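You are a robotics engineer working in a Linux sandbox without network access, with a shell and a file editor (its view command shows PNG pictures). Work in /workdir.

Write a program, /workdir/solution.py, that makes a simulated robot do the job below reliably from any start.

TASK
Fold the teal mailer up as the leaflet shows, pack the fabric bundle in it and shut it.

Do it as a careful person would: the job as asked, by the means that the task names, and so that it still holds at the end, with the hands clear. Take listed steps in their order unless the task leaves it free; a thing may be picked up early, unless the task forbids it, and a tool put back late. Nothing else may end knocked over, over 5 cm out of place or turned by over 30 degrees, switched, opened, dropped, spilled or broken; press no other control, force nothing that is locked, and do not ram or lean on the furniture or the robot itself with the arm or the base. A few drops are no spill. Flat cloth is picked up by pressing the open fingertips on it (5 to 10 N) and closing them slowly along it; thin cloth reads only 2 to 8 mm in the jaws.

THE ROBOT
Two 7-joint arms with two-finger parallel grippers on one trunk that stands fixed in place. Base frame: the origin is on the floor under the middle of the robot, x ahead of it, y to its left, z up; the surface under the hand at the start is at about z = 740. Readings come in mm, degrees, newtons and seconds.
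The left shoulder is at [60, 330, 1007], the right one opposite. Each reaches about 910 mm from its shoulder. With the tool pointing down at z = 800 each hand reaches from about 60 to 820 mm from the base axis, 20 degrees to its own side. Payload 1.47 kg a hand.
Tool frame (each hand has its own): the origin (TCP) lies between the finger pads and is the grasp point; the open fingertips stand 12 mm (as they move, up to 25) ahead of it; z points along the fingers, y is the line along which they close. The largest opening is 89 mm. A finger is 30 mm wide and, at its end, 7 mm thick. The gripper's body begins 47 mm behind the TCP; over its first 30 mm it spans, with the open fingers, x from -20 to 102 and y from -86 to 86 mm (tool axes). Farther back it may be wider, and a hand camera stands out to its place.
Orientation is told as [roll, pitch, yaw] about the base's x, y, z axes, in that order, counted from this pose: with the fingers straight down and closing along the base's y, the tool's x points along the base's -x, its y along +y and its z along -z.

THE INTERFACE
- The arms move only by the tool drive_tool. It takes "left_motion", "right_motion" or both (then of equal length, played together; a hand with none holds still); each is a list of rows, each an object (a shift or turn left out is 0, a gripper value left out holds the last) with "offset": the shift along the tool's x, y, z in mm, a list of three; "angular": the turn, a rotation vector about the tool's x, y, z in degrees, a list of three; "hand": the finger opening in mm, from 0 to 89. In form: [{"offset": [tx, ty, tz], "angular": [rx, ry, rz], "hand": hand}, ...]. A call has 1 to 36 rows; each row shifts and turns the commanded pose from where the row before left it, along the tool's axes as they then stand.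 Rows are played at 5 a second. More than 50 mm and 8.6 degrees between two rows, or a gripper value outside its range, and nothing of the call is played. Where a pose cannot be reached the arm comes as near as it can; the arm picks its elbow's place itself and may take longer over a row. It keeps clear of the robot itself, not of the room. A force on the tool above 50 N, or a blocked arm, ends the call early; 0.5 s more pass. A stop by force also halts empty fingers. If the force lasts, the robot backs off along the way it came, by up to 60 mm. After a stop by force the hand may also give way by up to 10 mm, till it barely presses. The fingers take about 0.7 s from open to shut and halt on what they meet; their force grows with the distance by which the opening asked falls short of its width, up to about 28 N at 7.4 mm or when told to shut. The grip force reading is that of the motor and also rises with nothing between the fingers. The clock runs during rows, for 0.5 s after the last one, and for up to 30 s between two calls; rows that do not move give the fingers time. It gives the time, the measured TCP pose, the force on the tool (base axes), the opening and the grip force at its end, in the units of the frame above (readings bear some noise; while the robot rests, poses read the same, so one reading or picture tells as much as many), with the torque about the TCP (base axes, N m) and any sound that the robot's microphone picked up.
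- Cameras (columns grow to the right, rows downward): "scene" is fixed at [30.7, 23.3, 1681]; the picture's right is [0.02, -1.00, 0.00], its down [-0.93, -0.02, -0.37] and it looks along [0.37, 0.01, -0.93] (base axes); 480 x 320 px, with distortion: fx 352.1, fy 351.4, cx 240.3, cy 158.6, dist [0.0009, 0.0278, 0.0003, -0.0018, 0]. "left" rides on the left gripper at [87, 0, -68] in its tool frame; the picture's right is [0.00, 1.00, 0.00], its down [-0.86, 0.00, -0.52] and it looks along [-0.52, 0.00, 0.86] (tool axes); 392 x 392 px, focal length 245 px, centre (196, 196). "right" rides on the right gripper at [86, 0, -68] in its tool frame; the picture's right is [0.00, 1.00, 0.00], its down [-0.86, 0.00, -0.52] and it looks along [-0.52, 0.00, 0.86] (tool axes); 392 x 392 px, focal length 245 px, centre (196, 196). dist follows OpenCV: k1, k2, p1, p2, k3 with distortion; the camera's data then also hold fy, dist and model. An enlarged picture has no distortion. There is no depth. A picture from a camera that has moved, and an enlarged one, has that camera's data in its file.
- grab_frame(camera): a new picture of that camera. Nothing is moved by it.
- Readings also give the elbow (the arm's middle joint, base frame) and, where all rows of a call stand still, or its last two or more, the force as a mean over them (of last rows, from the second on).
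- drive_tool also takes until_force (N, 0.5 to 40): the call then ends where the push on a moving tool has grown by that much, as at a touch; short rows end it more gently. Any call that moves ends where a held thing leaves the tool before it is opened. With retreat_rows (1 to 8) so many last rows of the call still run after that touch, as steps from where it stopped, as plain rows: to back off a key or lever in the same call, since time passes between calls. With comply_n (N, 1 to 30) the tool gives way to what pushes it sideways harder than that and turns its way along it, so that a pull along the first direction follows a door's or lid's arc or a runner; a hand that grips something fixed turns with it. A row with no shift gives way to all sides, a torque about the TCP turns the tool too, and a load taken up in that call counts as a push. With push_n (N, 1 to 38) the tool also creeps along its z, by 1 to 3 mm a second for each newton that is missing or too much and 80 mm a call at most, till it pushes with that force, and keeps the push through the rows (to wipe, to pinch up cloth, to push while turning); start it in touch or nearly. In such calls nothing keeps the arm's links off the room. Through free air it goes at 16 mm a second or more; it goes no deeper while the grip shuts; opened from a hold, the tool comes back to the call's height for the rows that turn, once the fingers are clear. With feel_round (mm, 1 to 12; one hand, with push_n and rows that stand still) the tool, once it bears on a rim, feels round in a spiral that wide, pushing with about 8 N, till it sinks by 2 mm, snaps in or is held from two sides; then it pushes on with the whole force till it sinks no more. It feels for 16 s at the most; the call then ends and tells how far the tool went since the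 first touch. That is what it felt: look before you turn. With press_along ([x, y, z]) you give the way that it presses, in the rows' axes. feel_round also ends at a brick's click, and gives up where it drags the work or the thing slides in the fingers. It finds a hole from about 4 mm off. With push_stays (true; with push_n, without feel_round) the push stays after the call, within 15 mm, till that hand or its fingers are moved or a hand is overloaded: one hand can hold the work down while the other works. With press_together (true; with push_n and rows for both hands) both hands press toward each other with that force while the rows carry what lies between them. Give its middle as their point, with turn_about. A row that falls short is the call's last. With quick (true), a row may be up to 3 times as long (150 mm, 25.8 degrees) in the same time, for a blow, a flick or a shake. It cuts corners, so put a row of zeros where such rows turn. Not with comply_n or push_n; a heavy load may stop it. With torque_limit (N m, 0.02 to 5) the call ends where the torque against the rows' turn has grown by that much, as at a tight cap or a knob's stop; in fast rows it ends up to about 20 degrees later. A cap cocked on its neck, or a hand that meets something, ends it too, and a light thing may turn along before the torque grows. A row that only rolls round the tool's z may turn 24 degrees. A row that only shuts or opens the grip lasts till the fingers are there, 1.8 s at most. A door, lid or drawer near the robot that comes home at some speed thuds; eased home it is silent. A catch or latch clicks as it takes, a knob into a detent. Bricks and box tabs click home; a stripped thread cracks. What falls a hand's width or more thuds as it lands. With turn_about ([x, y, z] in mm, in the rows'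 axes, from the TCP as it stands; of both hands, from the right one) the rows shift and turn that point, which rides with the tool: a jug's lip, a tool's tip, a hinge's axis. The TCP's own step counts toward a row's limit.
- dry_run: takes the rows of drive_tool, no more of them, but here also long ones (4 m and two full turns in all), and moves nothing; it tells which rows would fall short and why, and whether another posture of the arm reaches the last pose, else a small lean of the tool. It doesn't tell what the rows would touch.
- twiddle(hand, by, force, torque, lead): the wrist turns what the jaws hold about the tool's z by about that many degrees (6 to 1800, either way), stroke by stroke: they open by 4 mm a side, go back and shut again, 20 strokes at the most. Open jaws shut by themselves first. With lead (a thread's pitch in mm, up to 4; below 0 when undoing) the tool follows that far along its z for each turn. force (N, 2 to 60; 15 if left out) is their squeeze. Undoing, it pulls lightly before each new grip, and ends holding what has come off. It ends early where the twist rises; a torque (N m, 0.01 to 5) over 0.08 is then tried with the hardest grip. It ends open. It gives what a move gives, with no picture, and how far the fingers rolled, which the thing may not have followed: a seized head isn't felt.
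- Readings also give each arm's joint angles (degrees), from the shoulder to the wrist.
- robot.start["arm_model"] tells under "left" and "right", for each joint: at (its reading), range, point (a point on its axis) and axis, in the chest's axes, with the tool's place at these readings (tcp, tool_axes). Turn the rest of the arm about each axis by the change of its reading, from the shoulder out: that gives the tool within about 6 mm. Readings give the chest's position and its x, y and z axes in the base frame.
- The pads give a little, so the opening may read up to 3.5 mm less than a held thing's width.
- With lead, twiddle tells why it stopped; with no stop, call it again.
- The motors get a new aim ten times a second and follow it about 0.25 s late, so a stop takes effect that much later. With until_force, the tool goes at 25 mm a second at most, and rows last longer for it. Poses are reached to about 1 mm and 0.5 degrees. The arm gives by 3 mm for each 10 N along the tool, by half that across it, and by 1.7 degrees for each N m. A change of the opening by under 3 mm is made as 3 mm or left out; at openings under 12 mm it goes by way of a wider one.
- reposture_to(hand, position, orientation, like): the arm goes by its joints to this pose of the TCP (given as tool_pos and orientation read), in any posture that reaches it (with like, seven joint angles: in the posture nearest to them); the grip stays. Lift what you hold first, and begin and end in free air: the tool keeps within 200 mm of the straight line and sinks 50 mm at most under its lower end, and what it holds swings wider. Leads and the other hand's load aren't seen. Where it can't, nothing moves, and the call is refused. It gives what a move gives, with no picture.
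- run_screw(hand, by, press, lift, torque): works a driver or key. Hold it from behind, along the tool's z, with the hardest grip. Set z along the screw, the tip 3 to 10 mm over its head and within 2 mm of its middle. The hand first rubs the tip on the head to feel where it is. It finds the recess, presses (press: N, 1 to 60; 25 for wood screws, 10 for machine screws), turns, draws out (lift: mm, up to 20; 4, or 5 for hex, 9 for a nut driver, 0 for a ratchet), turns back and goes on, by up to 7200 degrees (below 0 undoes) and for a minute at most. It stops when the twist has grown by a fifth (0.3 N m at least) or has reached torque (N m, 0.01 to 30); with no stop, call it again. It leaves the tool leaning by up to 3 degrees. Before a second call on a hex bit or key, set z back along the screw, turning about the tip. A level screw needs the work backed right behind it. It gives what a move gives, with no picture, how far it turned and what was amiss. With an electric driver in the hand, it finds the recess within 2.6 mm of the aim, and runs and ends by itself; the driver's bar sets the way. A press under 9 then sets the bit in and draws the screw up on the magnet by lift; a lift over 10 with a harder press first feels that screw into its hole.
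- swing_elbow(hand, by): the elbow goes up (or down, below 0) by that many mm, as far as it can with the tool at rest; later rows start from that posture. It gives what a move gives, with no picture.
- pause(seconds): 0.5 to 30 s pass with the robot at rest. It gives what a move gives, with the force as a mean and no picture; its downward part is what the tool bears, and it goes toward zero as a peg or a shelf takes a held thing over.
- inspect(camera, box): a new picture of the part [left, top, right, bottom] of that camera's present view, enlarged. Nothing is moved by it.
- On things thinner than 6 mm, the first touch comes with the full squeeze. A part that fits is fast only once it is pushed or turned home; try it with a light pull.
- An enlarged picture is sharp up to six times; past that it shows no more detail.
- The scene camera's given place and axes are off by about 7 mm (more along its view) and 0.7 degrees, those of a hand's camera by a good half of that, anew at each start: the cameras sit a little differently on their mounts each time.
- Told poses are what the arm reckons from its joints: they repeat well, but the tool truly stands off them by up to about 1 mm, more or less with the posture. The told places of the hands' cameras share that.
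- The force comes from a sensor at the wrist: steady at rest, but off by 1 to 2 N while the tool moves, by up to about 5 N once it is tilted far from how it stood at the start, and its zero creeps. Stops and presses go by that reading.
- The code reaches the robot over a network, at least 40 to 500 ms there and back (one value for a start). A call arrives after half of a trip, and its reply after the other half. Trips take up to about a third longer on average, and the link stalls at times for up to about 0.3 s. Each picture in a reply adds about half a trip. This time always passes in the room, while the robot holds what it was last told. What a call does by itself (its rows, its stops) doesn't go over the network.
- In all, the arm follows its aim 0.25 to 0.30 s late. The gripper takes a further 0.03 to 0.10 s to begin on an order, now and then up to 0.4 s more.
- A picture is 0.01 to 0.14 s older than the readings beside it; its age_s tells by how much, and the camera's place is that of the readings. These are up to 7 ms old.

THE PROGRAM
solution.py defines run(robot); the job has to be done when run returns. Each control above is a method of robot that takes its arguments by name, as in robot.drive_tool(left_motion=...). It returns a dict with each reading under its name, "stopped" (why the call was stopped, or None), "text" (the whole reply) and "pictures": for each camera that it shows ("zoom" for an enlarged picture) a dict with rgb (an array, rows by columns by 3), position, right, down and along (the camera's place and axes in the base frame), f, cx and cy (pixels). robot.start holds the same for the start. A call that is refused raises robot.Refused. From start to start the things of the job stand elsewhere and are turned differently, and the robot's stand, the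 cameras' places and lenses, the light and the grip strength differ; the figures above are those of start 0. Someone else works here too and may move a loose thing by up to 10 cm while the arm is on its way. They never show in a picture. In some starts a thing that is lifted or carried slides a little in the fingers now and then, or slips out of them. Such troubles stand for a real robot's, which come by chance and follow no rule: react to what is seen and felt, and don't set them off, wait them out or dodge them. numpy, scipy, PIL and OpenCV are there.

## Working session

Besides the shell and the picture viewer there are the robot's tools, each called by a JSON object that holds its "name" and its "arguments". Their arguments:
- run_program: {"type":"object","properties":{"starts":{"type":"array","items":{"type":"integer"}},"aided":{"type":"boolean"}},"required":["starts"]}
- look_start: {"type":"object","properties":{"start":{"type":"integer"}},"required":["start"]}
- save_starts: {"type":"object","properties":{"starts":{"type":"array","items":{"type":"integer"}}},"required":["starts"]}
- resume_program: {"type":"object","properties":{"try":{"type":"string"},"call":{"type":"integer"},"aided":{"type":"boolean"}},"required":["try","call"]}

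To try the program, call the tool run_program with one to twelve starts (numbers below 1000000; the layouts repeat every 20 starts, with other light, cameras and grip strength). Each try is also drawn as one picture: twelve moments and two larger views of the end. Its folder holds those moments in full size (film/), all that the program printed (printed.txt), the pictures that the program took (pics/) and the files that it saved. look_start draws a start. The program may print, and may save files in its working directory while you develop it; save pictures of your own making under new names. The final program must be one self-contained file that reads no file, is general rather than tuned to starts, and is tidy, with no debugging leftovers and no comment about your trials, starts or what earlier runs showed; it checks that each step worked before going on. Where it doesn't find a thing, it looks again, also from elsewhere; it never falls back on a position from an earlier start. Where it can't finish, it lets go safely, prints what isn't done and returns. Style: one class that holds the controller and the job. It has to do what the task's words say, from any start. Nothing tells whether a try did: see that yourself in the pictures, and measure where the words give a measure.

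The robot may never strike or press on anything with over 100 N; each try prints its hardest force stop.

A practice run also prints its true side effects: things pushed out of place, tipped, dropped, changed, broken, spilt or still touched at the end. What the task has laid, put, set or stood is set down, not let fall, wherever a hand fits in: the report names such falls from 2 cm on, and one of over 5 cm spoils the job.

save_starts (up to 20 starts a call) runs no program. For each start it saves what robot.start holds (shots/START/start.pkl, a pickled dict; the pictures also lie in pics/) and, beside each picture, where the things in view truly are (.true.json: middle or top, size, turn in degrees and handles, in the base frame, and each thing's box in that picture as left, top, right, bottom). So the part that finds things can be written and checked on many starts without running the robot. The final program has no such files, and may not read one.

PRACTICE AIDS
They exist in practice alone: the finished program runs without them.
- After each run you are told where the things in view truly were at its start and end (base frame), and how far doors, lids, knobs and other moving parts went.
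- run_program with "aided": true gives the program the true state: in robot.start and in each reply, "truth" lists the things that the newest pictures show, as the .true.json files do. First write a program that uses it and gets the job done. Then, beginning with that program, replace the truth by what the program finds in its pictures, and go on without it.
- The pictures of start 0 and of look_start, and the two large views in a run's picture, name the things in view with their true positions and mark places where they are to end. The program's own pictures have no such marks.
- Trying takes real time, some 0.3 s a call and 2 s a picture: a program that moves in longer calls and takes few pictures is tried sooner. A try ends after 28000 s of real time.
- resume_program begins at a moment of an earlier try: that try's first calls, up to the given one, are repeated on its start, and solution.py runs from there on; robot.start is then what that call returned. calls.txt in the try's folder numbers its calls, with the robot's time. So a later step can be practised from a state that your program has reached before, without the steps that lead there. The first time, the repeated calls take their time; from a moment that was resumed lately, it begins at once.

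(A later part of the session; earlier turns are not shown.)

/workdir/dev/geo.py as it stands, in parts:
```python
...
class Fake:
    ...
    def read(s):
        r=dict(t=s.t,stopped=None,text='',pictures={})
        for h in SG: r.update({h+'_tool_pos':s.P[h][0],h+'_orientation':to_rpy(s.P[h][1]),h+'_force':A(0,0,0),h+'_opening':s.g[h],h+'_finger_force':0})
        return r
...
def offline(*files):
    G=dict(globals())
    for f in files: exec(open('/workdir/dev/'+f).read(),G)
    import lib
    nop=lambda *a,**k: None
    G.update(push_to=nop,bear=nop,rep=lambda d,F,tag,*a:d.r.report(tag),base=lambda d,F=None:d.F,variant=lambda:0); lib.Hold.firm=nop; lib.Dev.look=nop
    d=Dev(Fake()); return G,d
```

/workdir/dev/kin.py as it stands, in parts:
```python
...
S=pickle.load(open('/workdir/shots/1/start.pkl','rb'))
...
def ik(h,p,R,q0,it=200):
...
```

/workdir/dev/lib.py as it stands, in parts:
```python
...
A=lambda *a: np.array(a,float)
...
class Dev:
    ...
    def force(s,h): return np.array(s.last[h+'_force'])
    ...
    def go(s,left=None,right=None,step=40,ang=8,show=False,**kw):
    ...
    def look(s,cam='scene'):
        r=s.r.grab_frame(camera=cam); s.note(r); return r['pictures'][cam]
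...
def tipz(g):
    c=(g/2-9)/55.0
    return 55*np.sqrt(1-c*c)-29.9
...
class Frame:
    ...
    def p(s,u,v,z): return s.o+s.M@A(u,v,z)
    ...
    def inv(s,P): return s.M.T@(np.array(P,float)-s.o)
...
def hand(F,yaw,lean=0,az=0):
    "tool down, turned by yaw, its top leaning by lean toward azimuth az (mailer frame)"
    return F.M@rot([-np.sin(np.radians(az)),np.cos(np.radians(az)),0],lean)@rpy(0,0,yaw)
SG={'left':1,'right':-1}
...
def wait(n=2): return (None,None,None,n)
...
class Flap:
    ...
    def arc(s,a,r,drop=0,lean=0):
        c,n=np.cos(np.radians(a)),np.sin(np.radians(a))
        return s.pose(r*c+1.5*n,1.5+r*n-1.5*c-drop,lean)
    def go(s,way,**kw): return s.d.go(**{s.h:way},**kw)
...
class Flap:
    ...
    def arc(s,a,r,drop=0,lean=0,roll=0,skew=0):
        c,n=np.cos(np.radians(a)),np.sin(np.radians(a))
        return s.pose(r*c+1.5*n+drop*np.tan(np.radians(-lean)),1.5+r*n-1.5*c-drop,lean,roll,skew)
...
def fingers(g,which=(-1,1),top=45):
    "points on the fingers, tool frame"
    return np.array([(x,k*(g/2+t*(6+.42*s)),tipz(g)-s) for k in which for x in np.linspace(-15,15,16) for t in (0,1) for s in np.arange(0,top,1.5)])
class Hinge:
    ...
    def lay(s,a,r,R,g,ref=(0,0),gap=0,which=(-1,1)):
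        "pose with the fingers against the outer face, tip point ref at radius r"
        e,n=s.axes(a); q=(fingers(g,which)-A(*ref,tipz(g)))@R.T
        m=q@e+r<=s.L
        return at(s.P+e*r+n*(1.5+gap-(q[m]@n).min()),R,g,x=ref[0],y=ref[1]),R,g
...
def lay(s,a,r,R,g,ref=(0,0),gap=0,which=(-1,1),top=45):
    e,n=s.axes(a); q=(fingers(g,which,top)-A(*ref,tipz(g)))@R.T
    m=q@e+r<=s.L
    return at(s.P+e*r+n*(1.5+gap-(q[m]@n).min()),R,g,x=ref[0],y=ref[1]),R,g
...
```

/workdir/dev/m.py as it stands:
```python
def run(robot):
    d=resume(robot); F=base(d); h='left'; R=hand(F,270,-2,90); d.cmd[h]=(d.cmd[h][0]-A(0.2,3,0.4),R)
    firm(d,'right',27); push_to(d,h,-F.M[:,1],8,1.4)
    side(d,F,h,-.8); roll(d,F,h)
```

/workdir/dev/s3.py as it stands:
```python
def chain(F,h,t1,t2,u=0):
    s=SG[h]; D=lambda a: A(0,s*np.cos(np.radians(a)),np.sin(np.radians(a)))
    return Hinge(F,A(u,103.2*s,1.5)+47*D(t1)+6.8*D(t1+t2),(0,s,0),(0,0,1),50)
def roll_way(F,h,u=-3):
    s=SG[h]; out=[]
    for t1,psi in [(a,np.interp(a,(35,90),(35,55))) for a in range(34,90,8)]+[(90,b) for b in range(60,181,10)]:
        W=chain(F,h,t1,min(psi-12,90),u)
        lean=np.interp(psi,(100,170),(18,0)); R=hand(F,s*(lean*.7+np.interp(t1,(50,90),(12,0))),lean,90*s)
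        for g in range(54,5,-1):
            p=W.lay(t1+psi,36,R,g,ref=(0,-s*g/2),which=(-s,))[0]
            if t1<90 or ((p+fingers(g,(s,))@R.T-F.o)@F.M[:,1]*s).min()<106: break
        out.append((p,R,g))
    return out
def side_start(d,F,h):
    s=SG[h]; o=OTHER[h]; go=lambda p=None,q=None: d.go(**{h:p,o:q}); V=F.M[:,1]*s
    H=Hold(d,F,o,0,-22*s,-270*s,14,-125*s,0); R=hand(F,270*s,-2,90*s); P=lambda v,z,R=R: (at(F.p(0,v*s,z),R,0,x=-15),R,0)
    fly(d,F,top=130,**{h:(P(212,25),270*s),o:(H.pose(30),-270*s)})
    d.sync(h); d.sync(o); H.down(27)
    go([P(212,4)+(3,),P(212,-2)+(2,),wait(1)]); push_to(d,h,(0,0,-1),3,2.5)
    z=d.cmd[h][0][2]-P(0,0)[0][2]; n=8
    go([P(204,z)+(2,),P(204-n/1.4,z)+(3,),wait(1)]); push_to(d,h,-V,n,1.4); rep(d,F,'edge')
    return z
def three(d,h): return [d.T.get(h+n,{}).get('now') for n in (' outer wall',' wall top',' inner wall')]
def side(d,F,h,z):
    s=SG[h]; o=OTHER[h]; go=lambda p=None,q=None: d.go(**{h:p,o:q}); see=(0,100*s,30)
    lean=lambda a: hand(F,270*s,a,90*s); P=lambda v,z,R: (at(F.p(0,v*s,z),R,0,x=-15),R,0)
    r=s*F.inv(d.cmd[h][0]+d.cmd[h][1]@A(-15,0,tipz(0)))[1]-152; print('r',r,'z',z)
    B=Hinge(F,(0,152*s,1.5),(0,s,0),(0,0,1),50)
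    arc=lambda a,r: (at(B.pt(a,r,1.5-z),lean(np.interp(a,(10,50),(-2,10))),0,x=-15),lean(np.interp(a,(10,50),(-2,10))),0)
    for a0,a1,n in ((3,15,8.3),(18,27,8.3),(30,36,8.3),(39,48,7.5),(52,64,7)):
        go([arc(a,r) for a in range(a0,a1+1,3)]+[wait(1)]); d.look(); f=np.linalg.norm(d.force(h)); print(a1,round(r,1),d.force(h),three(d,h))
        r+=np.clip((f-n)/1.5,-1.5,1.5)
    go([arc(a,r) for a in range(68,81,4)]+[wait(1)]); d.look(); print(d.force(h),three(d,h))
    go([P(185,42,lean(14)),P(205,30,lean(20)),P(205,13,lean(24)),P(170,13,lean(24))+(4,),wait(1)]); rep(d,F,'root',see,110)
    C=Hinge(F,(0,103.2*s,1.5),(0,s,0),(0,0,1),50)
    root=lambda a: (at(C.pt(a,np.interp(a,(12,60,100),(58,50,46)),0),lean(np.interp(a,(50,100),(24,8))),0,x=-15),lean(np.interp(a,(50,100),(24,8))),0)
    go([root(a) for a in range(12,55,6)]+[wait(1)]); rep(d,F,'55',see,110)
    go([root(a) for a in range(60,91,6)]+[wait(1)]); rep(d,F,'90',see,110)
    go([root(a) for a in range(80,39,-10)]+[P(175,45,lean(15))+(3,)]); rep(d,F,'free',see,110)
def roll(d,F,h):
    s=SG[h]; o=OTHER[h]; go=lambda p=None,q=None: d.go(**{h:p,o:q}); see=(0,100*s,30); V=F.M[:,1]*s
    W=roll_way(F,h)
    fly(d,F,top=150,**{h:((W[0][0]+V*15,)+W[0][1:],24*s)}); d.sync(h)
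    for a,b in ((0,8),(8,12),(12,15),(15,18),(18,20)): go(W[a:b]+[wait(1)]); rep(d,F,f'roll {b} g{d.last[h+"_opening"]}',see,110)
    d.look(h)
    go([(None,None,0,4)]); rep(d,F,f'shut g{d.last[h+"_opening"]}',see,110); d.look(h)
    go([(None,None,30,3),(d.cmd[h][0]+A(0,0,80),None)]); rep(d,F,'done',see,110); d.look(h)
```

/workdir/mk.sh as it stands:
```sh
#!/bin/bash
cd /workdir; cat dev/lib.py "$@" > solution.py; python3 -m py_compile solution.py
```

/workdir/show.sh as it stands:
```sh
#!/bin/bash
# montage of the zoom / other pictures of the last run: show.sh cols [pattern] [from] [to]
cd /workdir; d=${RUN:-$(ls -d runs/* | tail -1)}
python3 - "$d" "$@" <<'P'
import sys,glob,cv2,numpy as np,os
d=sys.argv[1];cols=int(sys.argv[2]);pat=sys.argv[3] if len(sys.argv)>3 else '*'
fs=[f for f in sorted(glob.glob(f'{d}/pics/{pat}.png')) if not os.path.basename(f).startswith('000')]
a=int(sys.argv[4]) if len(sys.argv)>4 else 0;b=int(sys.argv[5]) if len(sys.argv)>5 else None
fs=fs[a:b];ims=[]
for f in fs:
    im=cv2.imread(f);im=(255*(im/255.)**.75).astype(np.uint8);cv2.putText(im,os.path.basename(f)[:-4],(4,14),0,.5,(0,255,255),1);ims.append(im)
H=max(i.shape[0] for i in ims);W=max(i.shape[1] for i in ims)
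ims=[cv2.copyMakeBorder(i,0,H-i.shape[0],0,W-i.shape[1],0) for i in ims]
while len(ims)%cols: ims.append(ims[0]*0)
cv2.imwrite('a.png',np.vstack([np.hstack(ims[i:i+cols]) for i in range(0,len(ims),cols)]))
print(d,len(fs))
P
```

{"name": "resume_program", "arguments": {"try": "032_start15", "call": 93, "aided": true}}

```text
start 15: the program ran to its end; ended at 301 s after 47 calls; force stops 0; side effects: club box is still touched; picture: runs/040_start15/film.png
truly, at the start (base frame, mm): teal mailer middle [398.0, 80.0, 741.0], turned -92.0 degrees; fabric bundle middle [529.0, -235.0, 755.0], turned 160.0 degrees; teal mailer inside top [402.0, 80.0, 743.0], turned -92.0 degrees; teal mailer left outer wall middle [402.0, 207.0, 741.0], turned to 0.0 degrees (shut 90.0, open 0.0); teal mailer left back ear middle [478.0, 201.0, 741.0], turned to 0.0 degrees (shut 90.0, open 0.0); teal mailer left wall top middle [403.0, 234.0, 741.0], turned to 0.0 degrees (shut 90.0, open 0.0); teal mailer left inner wall middle [403.0, 260.0, 741.0], turned to 0.0 degrees (shut 90.0, open 0.0); teal mailer left front ear middle [325.0, 206.0, 741.0], turned to -0.0 degrees (shut 90.0, open 0.0); teal mailer back wall middle [475.0, 78.0, 741.0], turned to -0.0 degrees (shut 90.0, open 0.0); teal mailer right inner wall middle [392.0, -100.0, 741.0], turned to 0.0 degrees (shut 90.0, open 0.0); teal mailer left lid wing middle [556.0, 184.0, 741.0], turned to 0.0 degrees (shut 90.0, open 0.0); teal mailer right wall top middle [393.0, -74.0, 741.0], turned to 0.0 degrees (shut 90.0, open 0.0); teal mailer front wall middle [320.0, 83.0, 741.0], turned to 0.0 degrees (shut 90.0, open 0.0); teal mailer right back ear middle [470.0, -45.0, 741.0], turned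 to 0.0 degrees (shut 90.0, open 0.0); teal mailer right outer wall middle [394.0, -47.0, 741.0], turned to 0.0 degrees (shut 90.0, open 0.0); teal mailer lid middle [551.0, 75.0, 741.0], turned to -0.0 degrees (shut 90.0, open 0.0)
truly, at the end (base frame, mm): teal mailer middle [368.0, 61.0, 741.0], turned -93.0 degrees; fabric bundle middle [529.0, -235.0, 755.0], turned 160.0 degrees; teal mailer inside top [372.0, 61.0, 743.0], turned -93.0 degrees; teal mailer front wall middle [311.0, 64.0, 765.0], turned to 82.3 degrees (shut 90.0, open 0.0); teal mailer back wall middle [426.0, 58.0, 765.0], turned to 81.7 degrees (shut 90.0, open 0.0); teal mailer left lid wing middle [435.0, 166.0, 842.0], turned to 0.1 degrees (shut 90.0, open 0.0); teal mailer left inner wall middle [375.0, 196.0, 798.0], turned to 6.8 degrees (shut 90.0, open 0.0); teal mailer left wall top middle [375.0, 202.0, 773.0], turned to 59.9 degrees (shut 90.0, open 0.0); teal mailer left front ear middle [339.0, 165.0, 767.0], turned to 83.3 degrees (shut 90.0, open 0.0); teal mailer right front ear middle [329.0, -40.0, 767.0], turned to 82.9 degrees (shut 90.0, open 0.0); teal mailer left back ear middle [408.0, 160.0, 767.0], turned to 86.0 degrees (shut 90.0, open 0.0); teal mailer lid middle [429.0, 58.0, 840.0], turned to 7.8 degrees (shut 90.0, open 0.0); teal mailer right back ear middle [397.0, -43.0, 767.0], turned to 85.5 degrees (shut 90.0, open 0.0); teal mailer left outer wall middle [375.0, 183.0, 755.0], turned to 36.1 degrees (shut 90.0, open 0.0); teal mailer right outer wall middle [362.0, -66.0, 742.0], turned to 0.1 degrees (shut 90.0, open 0.0); teal mailer tuck flap middle [430.0, 58.0, 913.0], turned to 1.0 degrees (shut 90.0, open 0.0)
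truly, parts that move: teal mailer left outer wall turns from 90 (shut) to 0 (open) degrees: 0 at the start, -0.1 to 72.9 on the way, 36.1 at the end; teal mailer left back ear turns from 90 (shut) to 0 (open) degrees: 0 at the start, 0 to 120.3 on the way, 86 at the end; teal mailer left wall top turns from 90 (shut) to 0 (open) degrees: 0 at the start, 0 to 102.2 on the way, 59.9 at the end; teal mailer left inner wall turns from 90 (shut) to 0 (open) degrees: 0 at the start, 0 to 18.4 on the way, 6.8 at the end; teal mailer left front ear turns from 90 (shut) to 0 (open) degrees: -0 at the start, -0 to 120.6 on the way, 83.3 at the end; teal mailer back wall turns from 90 (shut) to 0 (open) degrees: -0 at the start, -0 to 81.8 on the way, 81.7 at the end; teal mailer right inner wall turns from 90 (shut) to 0 (open) degrees: 0 at the start, 0 to 0 on the way, 0 at the end; teal mailer left lid wing turns from 90 (shut) to 0 (open) degrees: 0 at the start, 0 to 0.1 on the way, 0.1 at the end
r 46.08136940661953 z -0.8
15 46.1 [2.5 8.4 0.2] [2.9, 4.0, 3.6]
27 46.4 [1.9 8.7 1.3] [2.1, 11.0, 10.7]
36 46.9 [1.1 8.2 1.6] [2.5, 14.5, 14.2]
48 46.9 [-0.7  7.   3.7] [-0.0, 29.0, 16.5]
64 47.2 [-2.2  6.3  5.6] [-0.1, 43.4, 18.2]
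[-1.2  3.4  5.5] [-0.1, 60.3, 18.4]
root l[ -0.1 192.9  28.7]F[ 0.7  0.3 -0.2] r[ -4.4 -11.2  28.9]F[-0.8 -1.8 25.4] [0. 0.] -93.0 BW=79 FW=79 LBE=86 LFE=85 LIW=9 LOW=4 LWT=39 L=8 RBE=86 RFE=83
55 l[  0.4 158.3  60.3]F[-0.3  4.9  3.1] r[ -4.4 -11.2  28.8]F[-0.8 -2.1 25.4] [0. 0.] -93.0 BW=79 FW=79 LBE=86 LFE=85 LIW=11 LOW=39 LWT=70 L=8 RBE=86 RFE=83
90 l[  0.2 123.2  71.9]F[-1.8  3.1  7.4] r[ -4.4 -11.2  28.9]F[-0.7 -1.7 25.2] [0. 0.] -93.0 BW=79 FW=79 LBE=88 LFE=90 LIW=8 LOW=73 LWT=89 L=8 RBE=86 RFE=83
free l[ -0.3 195.2  64.6]F[ 0.2  0.  -0.3] r[ -4.4 -11.2  28.9]F[-0.7 -1.9 25.4] [0. 0.] -93.0 BW=79 FW=79 LBE=86 LFE=85 LIW=7 LOW=30 LWT=47 L=8 RBE=86 RFE=83
reposture left 270.7 [23.0, -28.9, -10.1, 133.3, -5.2, 75.2, -143.2]
roll 8 g43.2 l[-7.7 95.7 91.3]F[1.1 0.6 1. ] r[ -4.3 -11.1  28.9]F[-0.5 -1.6 25.4] [0. 0.] -93.0 BW=79 FW=79 LBE=86 LFE=85 LIW=12 LOW=48 LWT=81 L=8 RBE=86 RFE=83
roll 12 g52.8 l[-9.  92.5 59.8]F[-2.3  2.7  4.5] r[ -4.3 -11.1  28.9]F[-0.4 -1.6 25.3] [0. 0.] -93.0 BW=82 FW=81 LBE=119 LFE=119 LIW=12 LOW=56 LWT=102 L=8 RBE=86 RFE=83
roll 15 g43.6 l[-5.2 91.  49.7]F[-1.2  2.1  5.9] r[ -4.3 -11.2  28.9]F[-0.6 -1.7 25.5] [0. 0.] -93.0 BW=82 FW=81 LBE=118 LFE=119 LIW=12 LOW=58 LWT=101 L=8 RBE=86 RFE=83
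roll 18 g34.8 l[-2.3 93.5 44.7]F[-4.  -1.2 11.4] r[ -4.3 -11.1  28.9]F[-0.1 -1.5 25.2] [0. 0.] -93.0 BW=82 FW=81 LBE=102 LFE=102 LIW=16 LOW=48 LWT=100 L=8 RBE=86 RFE=83
roll 20 g33.5 l[ -2.  100.   40.5]F[1.5 0.6 4.3] r[ -4.2 -11.1  28.9]F[-0.3 -1.6 25.4] [0. 0.] -93.0 BW=82 FW=82 LBE=88 LFE=88 LIW=15 LOW=40 LWT=102 L=8 RBE=86 RFE=83
shut g33.5 l[-2.1 99.7 40.4]F[1.3 1.1 4.4] r[ -4.2 -11.1  28.9]F[-0.2 -1.6 25.4] [0. 0.] -93.0 BW=82 FW=82 LBE=89 LFE=88 LIW=15 LOW=40 LWT=102 L=8 RBE=86 RFE=83
STOP stopped in row 2 (left hand): the held thing left the tool; the commanded pose is now the 
done l[ -2.5 100.6 116.3]F[ 0.2  0.3 -0.3] r[ -4.4 -11.4  29.2]F[-1.  -3.3  7.7] [0. 0.] -93.0 BW=82 FW=82 LBE=86 LFE=83 LIW=7 LOW=36 LWT=60 L=8 RBE=86 RFE=83 TF=1
```

```bash
cd /workdir
cat dev/kin.py; cd dev; python3 -c "
from geo import *
print(kin.S['arm_model']['left']['range'],kin.S['arm_model']['right']['range'])
for xc,yc in ((368,60),(320,20)):
  F=Frame(xc,yc,-3)
  for h in SG:
    s=SG[h]
    for like in ([18,-10,0,130,0,60,-162],[60,-30,-40,130,-20,80,-142],[-20,-20,40,130,20,70,-162],[18,-10,0,130,180,-60,18],[18,-10,0,130,-180,-60,18]):
      o=[]
      for lean in (45,20,0):
        R=hand(F,0,lean,90*s); q,ep,er=kin.ik(h,F.p(0,110*s,60),R,like); o.append((q.round().astype(int).tolist(),round(ep+er)))
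      print(xc,h,*o)
"
```

```text
import pickle, numpy as np
from lib import *
S=pickle.load(open('/workdir/shots/1/start.pkl','rb'))
CH=A(0,0,1007)
def fk(h,q):
    m=S['arm_model'][h]; R=np.eye(3); t=np.zeros(3); P=[];W=[]
    for i in range(7):
        p=R@A(*m['point'][i])+t; w=R@A(*m['axis'][i]); P.append(p+CH); W.append(w)
        Q=rot(w,q[i]-m['at'][i]); R=Q@R; t=Q@(t-p)+p
    return R@A(*m['tcp'])+t+CH, R@np.array(m['tool_axes']).T, np.array(P), np.array(W)
NOM={'left':A(30,-5,0,112,0,72,-150),'right':A(30,-5,0,112,0,72,-150)}
def ik(h,p,R,q0,it=200):
    m=S['arm_model'][h]; lo,hi=np.array(m['range']).T; q=np.array(q0,float)
    for k in range(it):
        t,Q,P,W=fk(h,q)
        e=np.r_[(p-t)/300,Rot.from_matrix(R@Q.T).as_rotvec()]
        if np.abs(e).max()<2e-4 and k>5: break
        J=np.vstack([np.cross(W,t-P).T/300,W.T])
        Ji=J.T@np.linalg.inv(J@J.T+1e-3*np.eye(6))
        z=(q-(lo+hi)/2)/((hi-lo)/2); push=-0.02*z**7 if k<it-30 else 0*z
        dq=Ji@e+(np.eye(7)-Ji@J)@push
        q=np.clip(q+np.degrees(dq)*min(1,.3/max(1e-9,np.abs(dq).max())),lo,hi)
    return q,np.linalg.norm(p-t),np.degrees(np.linalg.norm(e[3:]))
def track(h,poses,q0):
    q=np.array(q0,float); p,R=fk(h,q)[:2]; out=[]
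    for p1,R1 in poses:
        rv=Rot.from_matrix(R.T@R1).as_rotvec(); n=max(1,int(max(np.linalg.norm(p1-p)/60,np.degrees(np.linalg.norm(rv))/15)))
        for i in range(1,n+1): q,ep,er=ik(h,p+(p1-p)*i/n,R@Rot.from_rotvec(rv*i/n).as_matrix(),q,60)
        out.append((q.copy(),ep,er)); p,R=p1,R1
    return out
[[-175.0, 175.0], [-116.0, 118.0], [-175.0, 175.0], [-3.0, 181.0], [-175.0, 175.0], [-95.0, 178.0], [-175.0, 175.0]] [[-175.0, 175.0], [-116.0, 118.0], [-175.0, 175.0], [-3.0, 181.0], [-175.0, 175.0], [-95.0, 178.0], [-175.0, 175.0]]
368 left ([6, 2, 0, 153, 69, 49, -175], 61) ([91, -17, -75, 158, 9, 22, -175], 0) ([22, -3, 5, 153, 1, 31, -156], 0)
368 left ([93, -52, -102, 158, -18, 22, -175], 0) ([94, -21, -80, 158, -3, 22, -167], 0) ([78, -5, -52, 153, -8, 31, -150], 0)
368 left ([-44, 4, 50, 153, 67, 47, -175], 60) ([91, -17, -75, 158, 8, 22, -175], 0) ([-24, -5, 52, 153, 8, 31, -162], 0)
368 left ([-60, 54, 66, 127, 175, -31, -2], 0) ([-35, 28, 54, 126, 175, -32, 17], 0) ([20, 21, 9, 120, 175, -39, 29], 0)
368 left ([2, 31, -13, 136, -111, -55, -74], 0) ([10, 18, -3, 129, -143, -37, -27], 0) ([34, 21, -9, 120, -175, -39, 19], 0)
368 right ([58, 5, -27, 150, 96, 38, -175], 58) ([13, 3, 29, 149, 44, 18, -175], 1) ([28, 7, 14, 141, -3, 33, -132], 0)
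368 right ([124, -45, -103, 160, 6, -6, -172], 0) ([47, 3, -5, 149, 47, 20, -175], 4) ([81, 8, -38, 141, 9, 33, -141], 0)
368 right ([17, 5, 14, 150, 95, 35, -175], 59) ([-11, 4, 52, 150, 39, 17, -173], 0) ([-18, 13, 60, 140, -20, 35, -119], 0)
368 right ([-43, 49, 69, 131, 175, -14, 18], 0) ([-5, 27, 44, 120, 175, -28, 41], 0) ([32, 31, 14, 105, 170, -45, 55], 0)
368 right ([9, 26, 1, 143, -88, -43, -76], 0) ([20, 22, 9, 122, -151, -30, 7], 0) ([48, 30, -7, 105, -175, -45, 41], 0)
320 left ([95, -47, -98, 168, -12, 11, -175], 0) ([78, -15, -50, 164, 22, 18, -175], 0) ([26, -7, 11, 157, 3, 30, -148], 0)
320 left ([95, -47, -98, 168, -12, 11, -175], 0) ([91, -22, -68, 165, -5, 17, -156], 0) ([78, -9, -42, 156, -12, 31, -137], 0)
320 left ([24, -4, -7, 160, 79, 44, -175], 62) ([78, -15, -50, 164, 22, 18, -175], 0) ([-17, -12, 57, 156, 19, 32, -160], 0)
320 left ([-61, 51, 71, 138, 175, -22, 3], 0) ([-34, 24, 62, 134, 175, -27, 26], 0) ([27, 18, 13, 125, 174, -38, 41], 0)
320 left ([9, 25, -14, 148, -101, -52, -82], 0) ([15, 13, 0, 137, -140, -32, -22], 0) ([45, 18, -10, 125, -175, -38, 29], 0)
320 right ([32, -5, -3, 162, 96, 37, -175], 62) ([70, -9, -28, 162, 42, 15, -175], 0) ([28, -4, 16, 153, 2, 30, -135], 0)
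320 right ([108, -45, -99, 171, -5, -6, -169], 0) ([99, -17, -66, 164, 4, 11, -148], 0) ([79, -5, -37, 153, -5, 31, -130], 0)
320 right ([-37, -12, 66, 162, 99, 47, -175], 60) ([70, -9, -28, 162, 42, 15, -175], 0) ([-21, -9, 67, 153, 15, 32, -145], 0)
320 right ([-57, 48, 74, 143, 175, -12, 14], 0) ([-24, 21, 60, 134, 175, -23, 41], 0) ([31, 21, 16, 121, 171, -39, 55], 0)
320 right ([16, 22, -12, 156, -85, -49, -86], 0) ([17, 12, 6, 137, -141, -27, -8], 0) ([51, 20, -9, 121, -175, -39, 41], 0)
```

```bash
cd /workdir; python3 - <<'E'
s=open('dev/s3.py').read()
a=s.index('def roll_way'); b=s.index('def side_start')
s=s[:a]+'''def roll_way(F,h,u=-3):
    s=SG[h]; out=[]
    for phi in range(70,271,10):
        t1=np.interp(phi,(70,150),(42,90)); W=chain(F,h,t1,min(phi-t1-10,98),u)
        lean=np.interp(phi,(180,260),(20,0)); R=hand(F,s*lean*np.interp(phi,(90,150),(1.2,.8)),lean,90*s)
        for g in range(54,5,-1):
            p=W.lay(phi,np.interp(phi,(90,180,230),(26,40,37)),R,g,ref=(0,-s*g/2),which=(-s,))[0]
            q=(p+fingers(g,(s,))@R.T-F.o)@F.M*[1,s,1]
            if t1<90 or q[:,1].min()<105.5: break
        out.append((p,R,g))
    return out
'''+s[b:]
s=s.replace("(39,48,7.5),(52,64,7))","(39,54,7.5))").replace("    go([arc(a,r) for a in range(68,81,4)]+[wait(1)]); d.look(); print(d.force(h),three(d,h))\n","")
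s=s.replace("P(185,42,lean(14)),P(205,30,lean(20)),P(205,13,lean(24)),P(170,13,lean(24))+(4,)","P(192,40,lean(14)),P(210,28,lean(20)),P(210,12,lean(24)),P(170,12,lean(24))+(5,)")
s=s.replace("np.interp(a,(12,60,100),(58,50,46)),0)","np.interp(a,(12,24,60),(58,55,37)),1.5)").replace("range(60,91,6)","range(62,93,6)")
s=s.replace("((0,8),(8,12),(12,15),(15,18),(18,20))","((0,6),(6,10),(10,13),(13,16),(16,19),(19,21))")
open('dev/s3.py','w').write(s)
E
./mk.sh dev/s3.py dev/m.py; cd dev; cat > c2.py <<'E'
from geo import *
G,d=offline('s3.py'); d.F=F=Frame(368,60,-3)
for w in G['roll_way'](F,'left'): print(F.inv(w[0]+w[1]@A(0,-w[2]/2,tipz(w[2]))),F.inv(w[0]+w[1]@A(0,w[2]/2,tipz(w[2]))),w[2])
E
python3 c2.py
```

```text
[ -3.  171.4  55.6] [-25.  217.7  38.8] 54
[ -3.  158.1  65.5] [-25.  204.5  48.6] 54
[ -3.  144.7  72.2] [-25.  191.1  55.3] 54
[ -3.  133.   78.1] [-23.8 179.9  61.1] 54
[ -3.  120.5  81.9] [-22.6 167.8  64.7] 54
[ -3.  107.4  83.4] [-21.5 155.   66. ] 54
[-3.  94.  82.4] [-20.3 142.1  64.9] 54
[-3.  81.1 79. ] [-19.1 129.5  61.4] 54
[-3.  69.  73.3] [-15.1 108.7  58.9] 44
[-3.  63.2 65.9] [-17.1 109.2  49.2] 51
[-3.  59.3 59.7] [-17.9 108.1  41.9] 54
[-3.  56.5 52.6] [-17.9 105.3  34.8] 54
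[-3.  57.  44.8] [-16.1 107.   29. ] 54
[-3.  58.9 37.4] [-13.8 108.   24.2] 52
[-3.  61.8 31.3] [-11.3 107.9  21. ] 48
[-3.  65.7 25.8] [ -8.8 106.6  18.5] 42
[-3.  70.5 21. ] [ -6.9 107.   16.2] 37
[-3.  75.8 16.7] [ -5.1 105.7  14.1] 30
[-3.  81.9 13.5] [ -3.8 105.9  12.4] 24
[-3.  88.6 11.4] [ -3.  104.6  11.4] 16
[-3.  95.  10.6] [ -3.  105.   10.6] 10
```

{"name": "resume_program", "arguments": {"try": "032_start15", "call": 93, "aided": true}}

```text
start 15: the program ran to its end; ended at 292 s after 45 calls; force stops 0; side effects: club box is still touched; picture: runs/041_start15/film.png
truly, at the start (base frame, mm): teal mailer middle [398.0, 80.0, 741.0], turned -92.0 degrees; fabric bundle middle [529.0, -235.0, 755.0], turned 160.0 degrees; teal mailer inside top [402.0, 80.0, 743.0], turned -92.0 degrees; teal mailer left outer wall middle [402.0, 207.0, 741.0], turned to 0.0 degrees (shut 90.0, open 0.0); teal mailer left back ear middle [478.0, 201.0, 741.0], turned to 0.0 degrees (shut 90.0, open 0.0); teal mailer left wall top middle [403.0, 234.0, 741.0], turned to 0.0 degrees (shut 90.0, open 0.0); teal mailer left inner wall middle [403.0, 260.0, 741.0], turned to 0.0 degrees (shut 90.0, open 0.0); teal mailer left front ear middle [325.0, 206.0, 741.0], turned to -0.0 degrees (shut 90.0, open 0.0); teal mailer back wall middle [475.0, 78.0, 741.0], turned to -0.0 degrees (shut 90.0, open 0.0); teal mailer right inner wall middle [392.0, -100.0, 741.0], turned to 0.0 degrees (shut 90.0, open 0.0); teal mailer left lid wing middle [556.0, 184.0, 741.0], turned to 0.0 degrees (shut 90.0, open 0.0); teal mailer right wall top middle [393.0, -74.0, 741.0], turned to 0.0 degrees (shut 90.0, open 0.0); teal mailer front wall middle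 [320.0, 83.0, 741.0], turned to 0.0 degrees (shut 90.0, open 0.0); teal mailer right back ear middle [470.0, -45.0, 741.0], turned to 0.0 degrees (shut 90.0, open 0.0); teal mailer right outer wall middle [394.0, -47.0, 741.0], turned to 0.0 degrees (shut 90.0, open 0.0); teal mailer lid middle [551.0, 75.0, 741.0], turned to -0.0 degrees (shut 90.0, open 0.0)
truly, at the end (base frame, mm): teal mailer middle [368.0, 62.0, 741.0], turned -93.0 degrees; fabric bundle middle [529.0, -235.0, 755.0], turned 160.0 degrees; teal mailer inside top [372.0, 61.0, 743.0], turned -93.0 degrees; teal mailer front wall middle [311.0, 64.0, 765.0], turned to 81.3 degrees (shut 90.0, open 0.0); teal mailer left inner wall middle [374.0, 172.0, 794.0], turned to 70.0 degrees (shut 90.0, open 0.0); teal mailer back wall middle [426.0, 59.0, 765.0], turned to 81.3 degrees (shut 90.0, open 0.0); teal mailer left lid wing middle [436.0, 167.0, 842.0], turned to 0.1 degrees (shut 90.0, open 0.0); teal mailer left wall top middle [375.0, 193.0, 782.0], turned to 36.1 degrees (shut 90.0, open 0.0); teal mailer left front ear middle [339.0, 165.0, 767.0], turned to 84.8 degrees (shut 90.0, open 0.0); teal mailer right front ear middle [329.0, -39.0, 767.0], turned to 82.9 degrees (shut 90.0, open 0.0); teal mailer left back ear middle [408.0, 161.0, 767.0], turned to 86.0 degrees (shut 90.0, open 0.0); teal mailer left outer wall middle [374.0, 179.0, 760.0], turned to 52.5 degrees (shut 90.0, open 0.0); teal mailer lid middle [430.0, 58.0, 840.0], turned to 7.8 degrees (shut 90.0, open 0.0); teal mailer right back ear middle [397.0, -42.0, 767.0], turned to 85.5 degrees (shut 90.0, open 0.0); teal mailer right outer wall middle [362.0, -65.0, 742.0], turned to 0.1 degrees (shut 90.0, open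 0.0); teal mailer tuck flap middle [431.0, 58.0, 913.0], turned to 1.0 degrees (shut 90.0, open 0.0)
truly, parts that move: teal mailer left outer wall turns from 90 (shut) to 0 (open) degrees: 0 at the start, -0.1 to 92.9 on the way, 52.5 at the end; teal mailer left back ear turns from 90 (shut) to 0 (open) degrees: 0 at the start, 0 to 104.8 on the way, 86 at the end; teal mailer left wall top turns from 90 (shut) to 0 (open) degrees: 0 at the start, 0 to 70.1 on the way, 36.1 at the end; teal mailer left inner wall turns from 90 (shut) to 0 (open) degrees: 0 at the start, 0 to 120.3 on the way, 70 at the end; teal mailer left front ear turns from 90 (shut) to 0 (open) degrees: -0 at the start, -0 to 104.1 on the way, 84.8 at the end; teal mailer back wall turns from 90 (shut) to 0 (open) degrees: -0 at the start, -0 to 81.3 on the way, 81.3 at the end; teal mailer right inner wall turns from 90 (shut) to 0 (open) degrees: 0 at the start, 0 to 0 on the way, 0 at the end; teal mailer left lid wing turns from 90 (shut) to 0 (open) degrees: 0 at the start, 0 to 0.1 on the way, 0.1 at the end
r 46.15270867017145 z -0.8
15 46.2 [2.4 8.4 0.2] [2.9, 4.1, 3.6]
27 46.4 [1.8 8.7 1.2] [2.3, 10.2, 9.9]
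36 46.9 [1.8 7.6 1.7] [2.1, 15.7, 14.9]
54 46.7 [-1.4  6.9  4.8] [-0.1, 35.0, 16.1]
root l[  0.2 194.7  28.2]F[-0.3  4.2  4. ] r[ -4.5 -11.2  28.9]F[-0.7 -2.  25.6] [0. 0.] -93.0 BW=79 FW=79 LBE=86 LFE=85 LIW=11 LOW=8 LWT=29 L=8 RBE=86 RFE=83
55 l[  0.2 151.1  49.2]F[ 0.4  2.1 -0.2] r[ -4.4 -11.2  28.9]F[-0.8 -2.1 25.6] [0. 0.] -93.0 BW=79 FW=79 LBE=86 LFE=85 LIW=4 LOW=56 LWT=16 L=8 RBE=86 RFE=83
90 l[ -0.3 123.   58.7]F[ 0.7  3.6 -1.2] r[ -4.4 -11.2  28.9]F[-0.8 -2.  25.6] [0. 0.] -93.0 BW=79 FW=79 LBE=91 LFE=91 LIW=4 LOW=91 LWT=16 L=8 RBE=86 RFE=83
free l[ -0.4 195.1  64.4]F[0.3 0.1 0. ] r[ -4.4 -11.2  28.9]F[-0.4 -1.8 24.7] [0. 0.] -93.0 BW=79 FW=79 LBE=86 LFE=85 LIW=4 LOW=46 LWT=16 L=8 RBE=86 RFE=83
reposture left 265.0 [23.0, -28.7, -10.2, 133.0, -5.1, 75.6, -143.4]
roll 6 g54.0 l[-12.3 138.4  94.7]F[ 0.3  0.4 -0.1] r[ -4.4 -11.1  28.9]F[-0.7 -1.8 25.6] [0. 0.] -93.0 BW=79 FW=79 LBE=88 LFE=88 LIW=5 LOW=84 LWT=20 L=8 RBE=86 RFE=83
roll 10 g50.8 l[-10.2  94.1  78.8]F[0.7 1.3 1.3] r[ -4.4 -11.1  28.9]F[-0.5 -1.9 25.4] [0. 0.] -93.0 BW=79 FW=79 LBE=104 LFE=104 LIW=14 LOW=93 LWT=53 L=8 RBE=86 RFE=83
roll 13 g54.5 l[-8.7 88.2 58.7]F[-0.7  1.1  3.8] r[ -4.4 -11.1  28.9]F[-0.4 -1.6 25.3] [0. 0.] -93.0 BW=79 FW=79 LBE=105 LFE=104 LIW=28 LOW=93 LWT=70 L=8 RBE=86 RFE=83
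roll 16 g42.4 l[-5.1 90.1 46.2]F[ 0.3 -0.5  2.5] r[ -4.3 -11.1  28.9]F[-0.5 -1.7 25.5] [0. 0.] -93.0 BW=79 FW=79 LBE=98 LFE=98 LIW=68 LOW=92 LWT=63 L=8 RBE=86 RFE=83
roll 19 g24.8 l[-3.7 93.5 40.9]F[-1.1 -1.6  6.4] r[ -4.3 -11.1  28.9]F[-0.4 -1.6 25.3] [0. 0.] -93.0 BW=79 FW=79 LBE=92 LFE=92 LIW=98 LOW=90 LWT=59 L=8 RBE=86 RFE=83
STOP stopped in row 2 (left hand): the held thing left the tool; the commanded pose is now the 
roll 21 g9.2 l[ -2.8 100.   35.8]F[0.  2.8 0.2] r[ -4.2 -11.1  29.2]F[-0.3 -1.8  7.8] [0. 0.] -93.0 BW=81 FW=81 LBE=90 LFE=90 LIW=118 LOW=90 LWT=57 L=8 RBE=86 RFE=83
shut g9.2 l[ -2.5 100.   35.6]F[0.6 2.  0.1] r[ -4.3 -11.   29.2]F[-0.4 -1.5  7.7] [0. 0.] -93.0 BW=81 FW=81 LBE=90 LFE=90 LIW=120 LOW=90 LWT=59 L=8 RBE=86 RFE=83
done l[ -3.3 100.2 114.9]F[ 0.2  0.  -0.4] r[ -4.4 -10.7  29.3]F[-0.2 -0.7  7.5] [-0.  1.] -93.0 BW=81 FW=81 LBE=86 LFE=85 LIW=70 LOW=52 LWT=36 L=8 RBE=86 RFE=83 TF=1
```

```bash
cd /workdir
grep -h -E 'FW=1[3-9]|BW=1[3-9]' runs/0[12]*/printed.txt | cut -c1-220; cat runs/029_start15/printed.txt | cut -c1-220; cat runs/031_start15/printed.txt | cut -c1-220
```

```text
30 [ 22.7 -30.4  27.9] F[ 5.6  1.  17.3] g62.9 [-61.5 -28.7  37.8] F[-12.    0.5  -2.4] g72.2 [339.0, 24.0] BW=2 FW=15
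30 [23.  -1.3 28.6] F[ 6.4  0.7 16.9] g61.2 [-110.1   -0.9   41.3] F[-11.3   1.3  -2.6] g40.0 [348.0, 20.0] BW=2 FW=14
p1 l[25.9 -1.2 29.3]F[ 9.5  0.1 14.9] r[-108.7   -1.6   44.4]F[-14.9   0.1  -1.7] [ 5.  -0.8] -91.0 BW=3 FW=14
150 l[31.8 -1.2 27.6]F[ 2.4  0.8 16.6] r[-28.3   1.   47. ]F[-7.5  0.   3.5] [ 9.3 -2.7] -91.0 BW=10 FW=140 LFE=-10 RFE=-10
175 l[31.9 -1.2 27.6]F[ 2.5  0.9 16.2] r[-22.    2.   39.9]F[-11.4  -5.7  16.1] [ 9.3 -2.7] -91.0 BW=10 FW=152 LFE=-49 RFE=-49
150 l[31.6 -0.6 27.3]F[ 1.7  0.6 15.8] r[-29.1   1.9  46.9]F[-6.8 -0.1  3.6] [ 9.4 -1.7] -91.0 BW=9 FW=138 LFE=-7 RFE=-7
175 l[32.  -0.7 27.4]F[ 1.8  0.6 15.5] r[-22.9   2.9  39.7]F[-10.   -4.2  14.8] [ 9.4 -1.7] -91.0 BW=9 FW=150 LFE=-38 RFE=-38
150 l[27.6 -1.  20.7]F[0.7 0.6 1.3] r[-28.9   1.2  43.5]F[0.3 0.2 3.7] [8.  0.2] -92.0 BW=11 FW=132 LFE=-1 LOW=0 RFE=-1
175 l[30.4  0.3 20.6]F[ 6.7  0.4 -1.4] r[-18.4   2.7  33.6]F[-14.5  -4.4  24.3] [11.   0.3] -92.0 BW=10 FW=147 LFE=-28 LOW=1 RFE=-28
150 l[-44.4   0.9  33.8]F[-9.9  1.9  8.8] r[26.5  2.  19.3]F[ 1.9 -2.9 15.9] [1. 1.] -93.0 BW=10 FW=142 LFE=-15 RFE=-15
165 l[-41.1   0.5  29.4]F[-12.7   4.7  18.3] r[26.6  2.  19.3]F[ 2.3 -2.8 15.6] [1. 1.] -93.0 BW=10 FW=153 LFE=-51 RFE=-51
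180 l[-38.5   0.4  23.6]F[-12.7   6.1  21.5] r[26.7  2.  19.2]F[ 2.5 -2.8 15.3] [1. 1.] -93.0 BW=10 FW=161 LFE=-78 RFE=-78
150 l[-17.4  -9.5  66.8]F[-0.7 -0.3  4.6] r[   0.4 -171.6   19.2]F[-2.5 -4.6 17.6] [-2.   0.9] -92.0 BW=139 FW=91 LBE=-5 LFE=-40 L=19 RBE=-5 RFE=-40 TF=1
164 l[ -0.7 -12.   48.7]F[-4.8  3.9 30.8] r[   0.4 -171.4   19.2]F[-2.  -3.9 16.8] [-1.  1.] -93.0 BW=146 FW=89 LBE=-18 L=17 RBE=-18 RFE=-40 TF=1
free l[-14.7  -8.5  87. ]F[ 0.9 -0.1  0.4] r[   0.4 -171.4   19.8]F[-0.7 -0.3  3.3] [-1.1  1.9] -92.0 BW=133 FW=89 LBE=-8 LFE=-40 L=12 RBE=-8 RFE=-40 TF=1
BW=132 FW=89 LBE=-8 LFE=-40 L=11 RBE=-8 RFE=-40 TF=1
over 162 l[-41.9  -0.7  30.1]F[-10.6   3.5  13.9] r[25.8  0.7 19.5]F[ 1.  -0.9 15.7] [1.  0.1] -93.0 BW=10 FW=149 LFE=-37 RFE=-37
over 162 l[ -0.9 -10.8  48. ]F[-1.9  4.2 25.8] r[   0.5 -171.2   19.3]F[-0.6 -0.2 17.4] [-2.  -0.1] -93.0 BW=149 FW=84 LBE=-28 L=13 RBE=-28 RFE=-18 RIW=0 TF=1
cage {'left': np.float64(-1.0), 'right': np.float64(-2.0)} (array([ 0.7, -0. ,  1.5]), array([3.3, 2.2, 6.1])) (array([-0.6, -0.5,  2. ]), array([2.6, 0. , 3.5]))
caged [11.1 -0.   0. ] -2.91
edge l[-115.2   -0.6   12.9]F[-10.1  -1.2   5.8] r[68.4  0.4 19.4]F[ 0.9 -0.1 18.3]
r 150.49999999999994 z -2.0
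35 l[-90.    0.5  97.2]F[-8.3  0.3  3.2] r[69.2  0.4 19.4]F[ 1.7 -0.1 18.1]
over 162 l[-41.9  -0.7  30.1]F[-10.6   3.5  13.9] r[25.8  0.7 19.5]F[ 1.  -0.9 15.7] [1.  0.1] -93.0 BW=10 FW=149 LFE=-37 RFE=-37
over 162 l[ -0.9 -10.8  48. ]F[-1.9  4.2 25.8] r[   0.5 -171.2   19.3]F[-0.6 -0.2 17.4] [-2.  -0.1] -93.0 BW=149 FW=84 LBE=-28 L=13 RBE=-28 RFE=-18 RIW=0 TF=1
BW=87 FW=84 LBE=-12 L=8 RBE=-12 RFE=-18 TF=1
Traceback (most recent call last):
  File "solution.py", line 349, in run
    for h in ('right','left'): F=base(d); ears(d,F,h)
                                 ~~~~^^^
  File "solution.py", line 170, in base
    a,b=A(*T['left outer wall']['pivot']),A(*T['right outer wall']['pivot']); e=a-b
           ~^^^^^^^^^^^^^^^^^^^
KeyError: 'left outer wall'
held l[-9.9 13.1 29.5]F[ 0.7  1.6 24.6] r[ 100.2 -182.6   70.7]F[-0.1  0.3 -0.3]
back ear l[-9.9 13.2 29.5]F[ 0.6  0.2 23.4] r[ 25.1 -78.5  40.6]F[-0.7 -0.1 -0.3] [ 1.1 -0.5] -93.0 BW=77 FW=84 LBE=-12 LFE=-18 L=8 RBE=158 RFE=-18
front ear l[-9.9 13.2 29.5]F[ 1.1 -0.3 23.1] r[-31.  -81.8  40.7]F[0.5 0.1 0.4] [ 1.1 -0.5] -93.0 BW=77 FW=80 LBE=-12 LFE=-18 L=8 RBE=86 RFE=154
done l[-11.4  14.3 126.3]F[0.1 0.  0.1] r[ -20.6 -179.1  140.4]F[-0.2  0.1  0. ] [ 1.1 -0.5] -93.0 BW=77 FW=79 LBE=-12 LFE=-18 L=8 RBE=86 RFE=83 TF=1
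held l[ 99.8 183.   72.5]F[ 0.4 -0.1  0. ] r[ -9.2 -12.8  29.5]F[ 0.4  0.4 24.3]
back ear l[25.2 77.6 40.3]F[-0.2  0.2 -0.4] r[ -9.2 -12.8  29.5]F[ 0.3  0.3 24.5] [1.3 1.7] -93.0 BW=79 FW=79 LBE=159 L=8 RBE=86 RFE=83
front ear l[-30.8  80.9  40.7]F[0.7 0.6 0. ] r[ -9.2 -12.8  29.5]F[ 0.5  0.2 24.6] [1.3 1.7] -93.0 BW=79 FW=79 LBE=86 LFE=157 L=8 RBE=86 RFE=83
done l[-19.3 178.5 141.1]F[ 0.5  0.  -0.5] r[-10.3 -15.6 126.6]F[ 0.3 -0.2 -0.2] [1.4 0.7] -93.0 BW=79 FW=79 LBE=86 LFE=85 L=8 RBE=86 RFE=83 TF=1
```

```bash
cd /workdir; cut -c1-200 runs/028_start15/printed.txt | tail -12; RUN=runs/028_start15 ./show.sh 2 '*' -4; cut -c1-170 runs/028_start15/log.txt | tail -12
```

```text
hop l[-110.    -2.3   19.2]F[-0.1  0.  -0.2] r[26.   1.5 19.4]F[ 0.9 -4.1 17. ] [0. 0.] -93.0 BW=10 FW=36 LOW=1 ROW=1
150 l[-44.4   0.9  33.8]F[-9.9  1.9  8.8] r[26.5  2.  19.3]F[ 1.9 -2.9 15.9] [1. 1.] -93.0 BW=10 FW=142 LFE=-15 RFE=-15
165 l[-41.1   0.5  29.4]F[-12.7   4.7  18.3] r[26.6  2.  19.3]F[ 2.3 -2.8 15.6] [1. 1.] -93.0 BW=10 FW=153 LFE=-51 RFE=-51
180 l[-38.5   0.4  23.6]F[-12.7   6.1  21.5] r[26.7  2.  19.2]F[ 2.5 -2.8 15.3] [1. 1.] -93.0 BW=10 FW=161 LFE=-78 RFE=-78
free l[-99.6   0.8  74.8]F[ 0.3  0.2 -0.5] r[26.8  2.1 19.2]F[ 1.9 -3.4 16.2] [1. 1.] -93.0 BW=10 FW=91 LFE=-40 RFE=-40
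seat l[257.8  -9.4  17.6]F[ 0.   0.  -0.2] r[   0.1 -172.2   19.1]F[-3.4 -5.9 18.9] [-1.  1.] -93.0 BW=10 FW=91 RFE=-40
70 l[127.5  -8.3 167.7]F[ 1.5  0.1 -0.6] r[   0.3 -171.8   19.3]F[-2.7 -5.2 18.2] [-2.   0.9] -92.0 BW=62 FW=91 L=12 RFE=-40 RIW=0 RWT=-0 TF=3
150 l[-17.4  -9.5  66.8]F[-0.7 -0.3  4.6] r[   0.4 -171.6   19.2]F[-2.5 -4.6 17.6] [-2.   0.9] -92.0 BW=139 FW=91 LBE=-5 LFE=-40 L=19 RBE=-5 RFE=-40 TF=1
164 l[ -0.7 -12.   48.7]F[-4.8  3.9 30.8] r[   0.4 -171.4   19.2]F[-2.  -3.9 16.8] [-1.  1.] -93.0 BW=146 FW=89 LBE=-18 L=17 RBE=-18 RFE=-40 TF=1
STOP stopped in row 4 (left hand): the held thing left the tool; the commanded pose is now the measured one
free l[-14.7  -8.5  87. ]F[ 0.9 -0.1  0.4] r[   0.4 -171.4   19.8]F[-0.7 -0.3  3.3] [-1.1  1.9] -92.0 BW=133 FW=89 LBE=-8 LFE=-40 L=12 RBE=-8 RFE=-40 TF=1
BW=132 FW=89 LBE=-8 LFE=-40 L=11 RBE=-8 RFE=-40 TF=1
runs/028_start15 4
26 t80.2 l* [-3.5  0.7  6.9] F[-12.7   4.7  18.3] g89.2 r  [4.7 1.8 8.7] F[ 2.3 -2.8 15.6] g89.2 
27 t82.6 l* [-2.4  0.6  7.2] F[-12.7   6.1  21.5] g89.2 r  [4.8 1.8 8.6] F[ 2.5 -2.8 15.3] g89.2 
28 t86.5 l* [-0.7  0.9  0.5] F[ 0.3  0.2 -0.5] g88.8 r  [4.9 1.9 8.6] F[ 1.9 -3.4 16.2] g89.2 
29 t89.4 l  [-0.   0.6  0.1] F[ 0.4  0.1 -0.3] g88.8 r* [-0.6 -0.2  0.1] F[-0.4  0.5 -0.1] g88.8 
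30 t94.3 l* [ 0.3  0.7 -0.9] F[ 0.3 -0.1  0. ] g88.8 r* [1.3 0.5 0.7] F[-0.1  0.1 -0.6] g88.8 
31 t97.1 l  [-0.   0.7 -0.7] F[ 0.2  0.  -0.1] g88.8 r* [-0.2 -1.8  5.2] F[-3.4 -5.8 18. ] g89.2 
32 t100.8 l* [ 0.2  0.6 -0.3] F[ 0.   0.  -0.2] g88.8 r  [ 0.1 -1.6  5.1] F[-3.4 -5.9 18.9] g89.2 
33 t105.8 l* [ 0.2  1.7 -0.2] F[ 1.5  0.1 -0.6] g88.8 r  [ 0.3 -1.2  5.3] F[-2.7 -5.2 18.2] g89.2 
34 t110.8 l* [-0.5  0.6  1.9] F[-0.7 -0.3  4.6] g89.2 r  [ 0.4 -1.   5.2] F[-2.5 -4.6 17.6] g89.7 
35 t113.6 l* [ 1.9 -2.1 13. ] F[-4.8  3.9 30.8] g91.6 r  [ 0.4 -0.8  5.2] F[-2.  -3.9 16.8] g89.7 
36 t116.3 l* [-161.     9.3 -152.9] F[ 0.9 -0.1  0.4] g88.8 r  [ 0.4 -0.8  5.8] F[-0.7 -0.3  3.3] g89.2 
37 t119.1 l  [-0.1  0.1 -0.1] F[0.4 0.5 0.8] g88.8 r* [ 0.1 -0.7  4.7] F[ 0.   0.  -0.4] g88.8 
```

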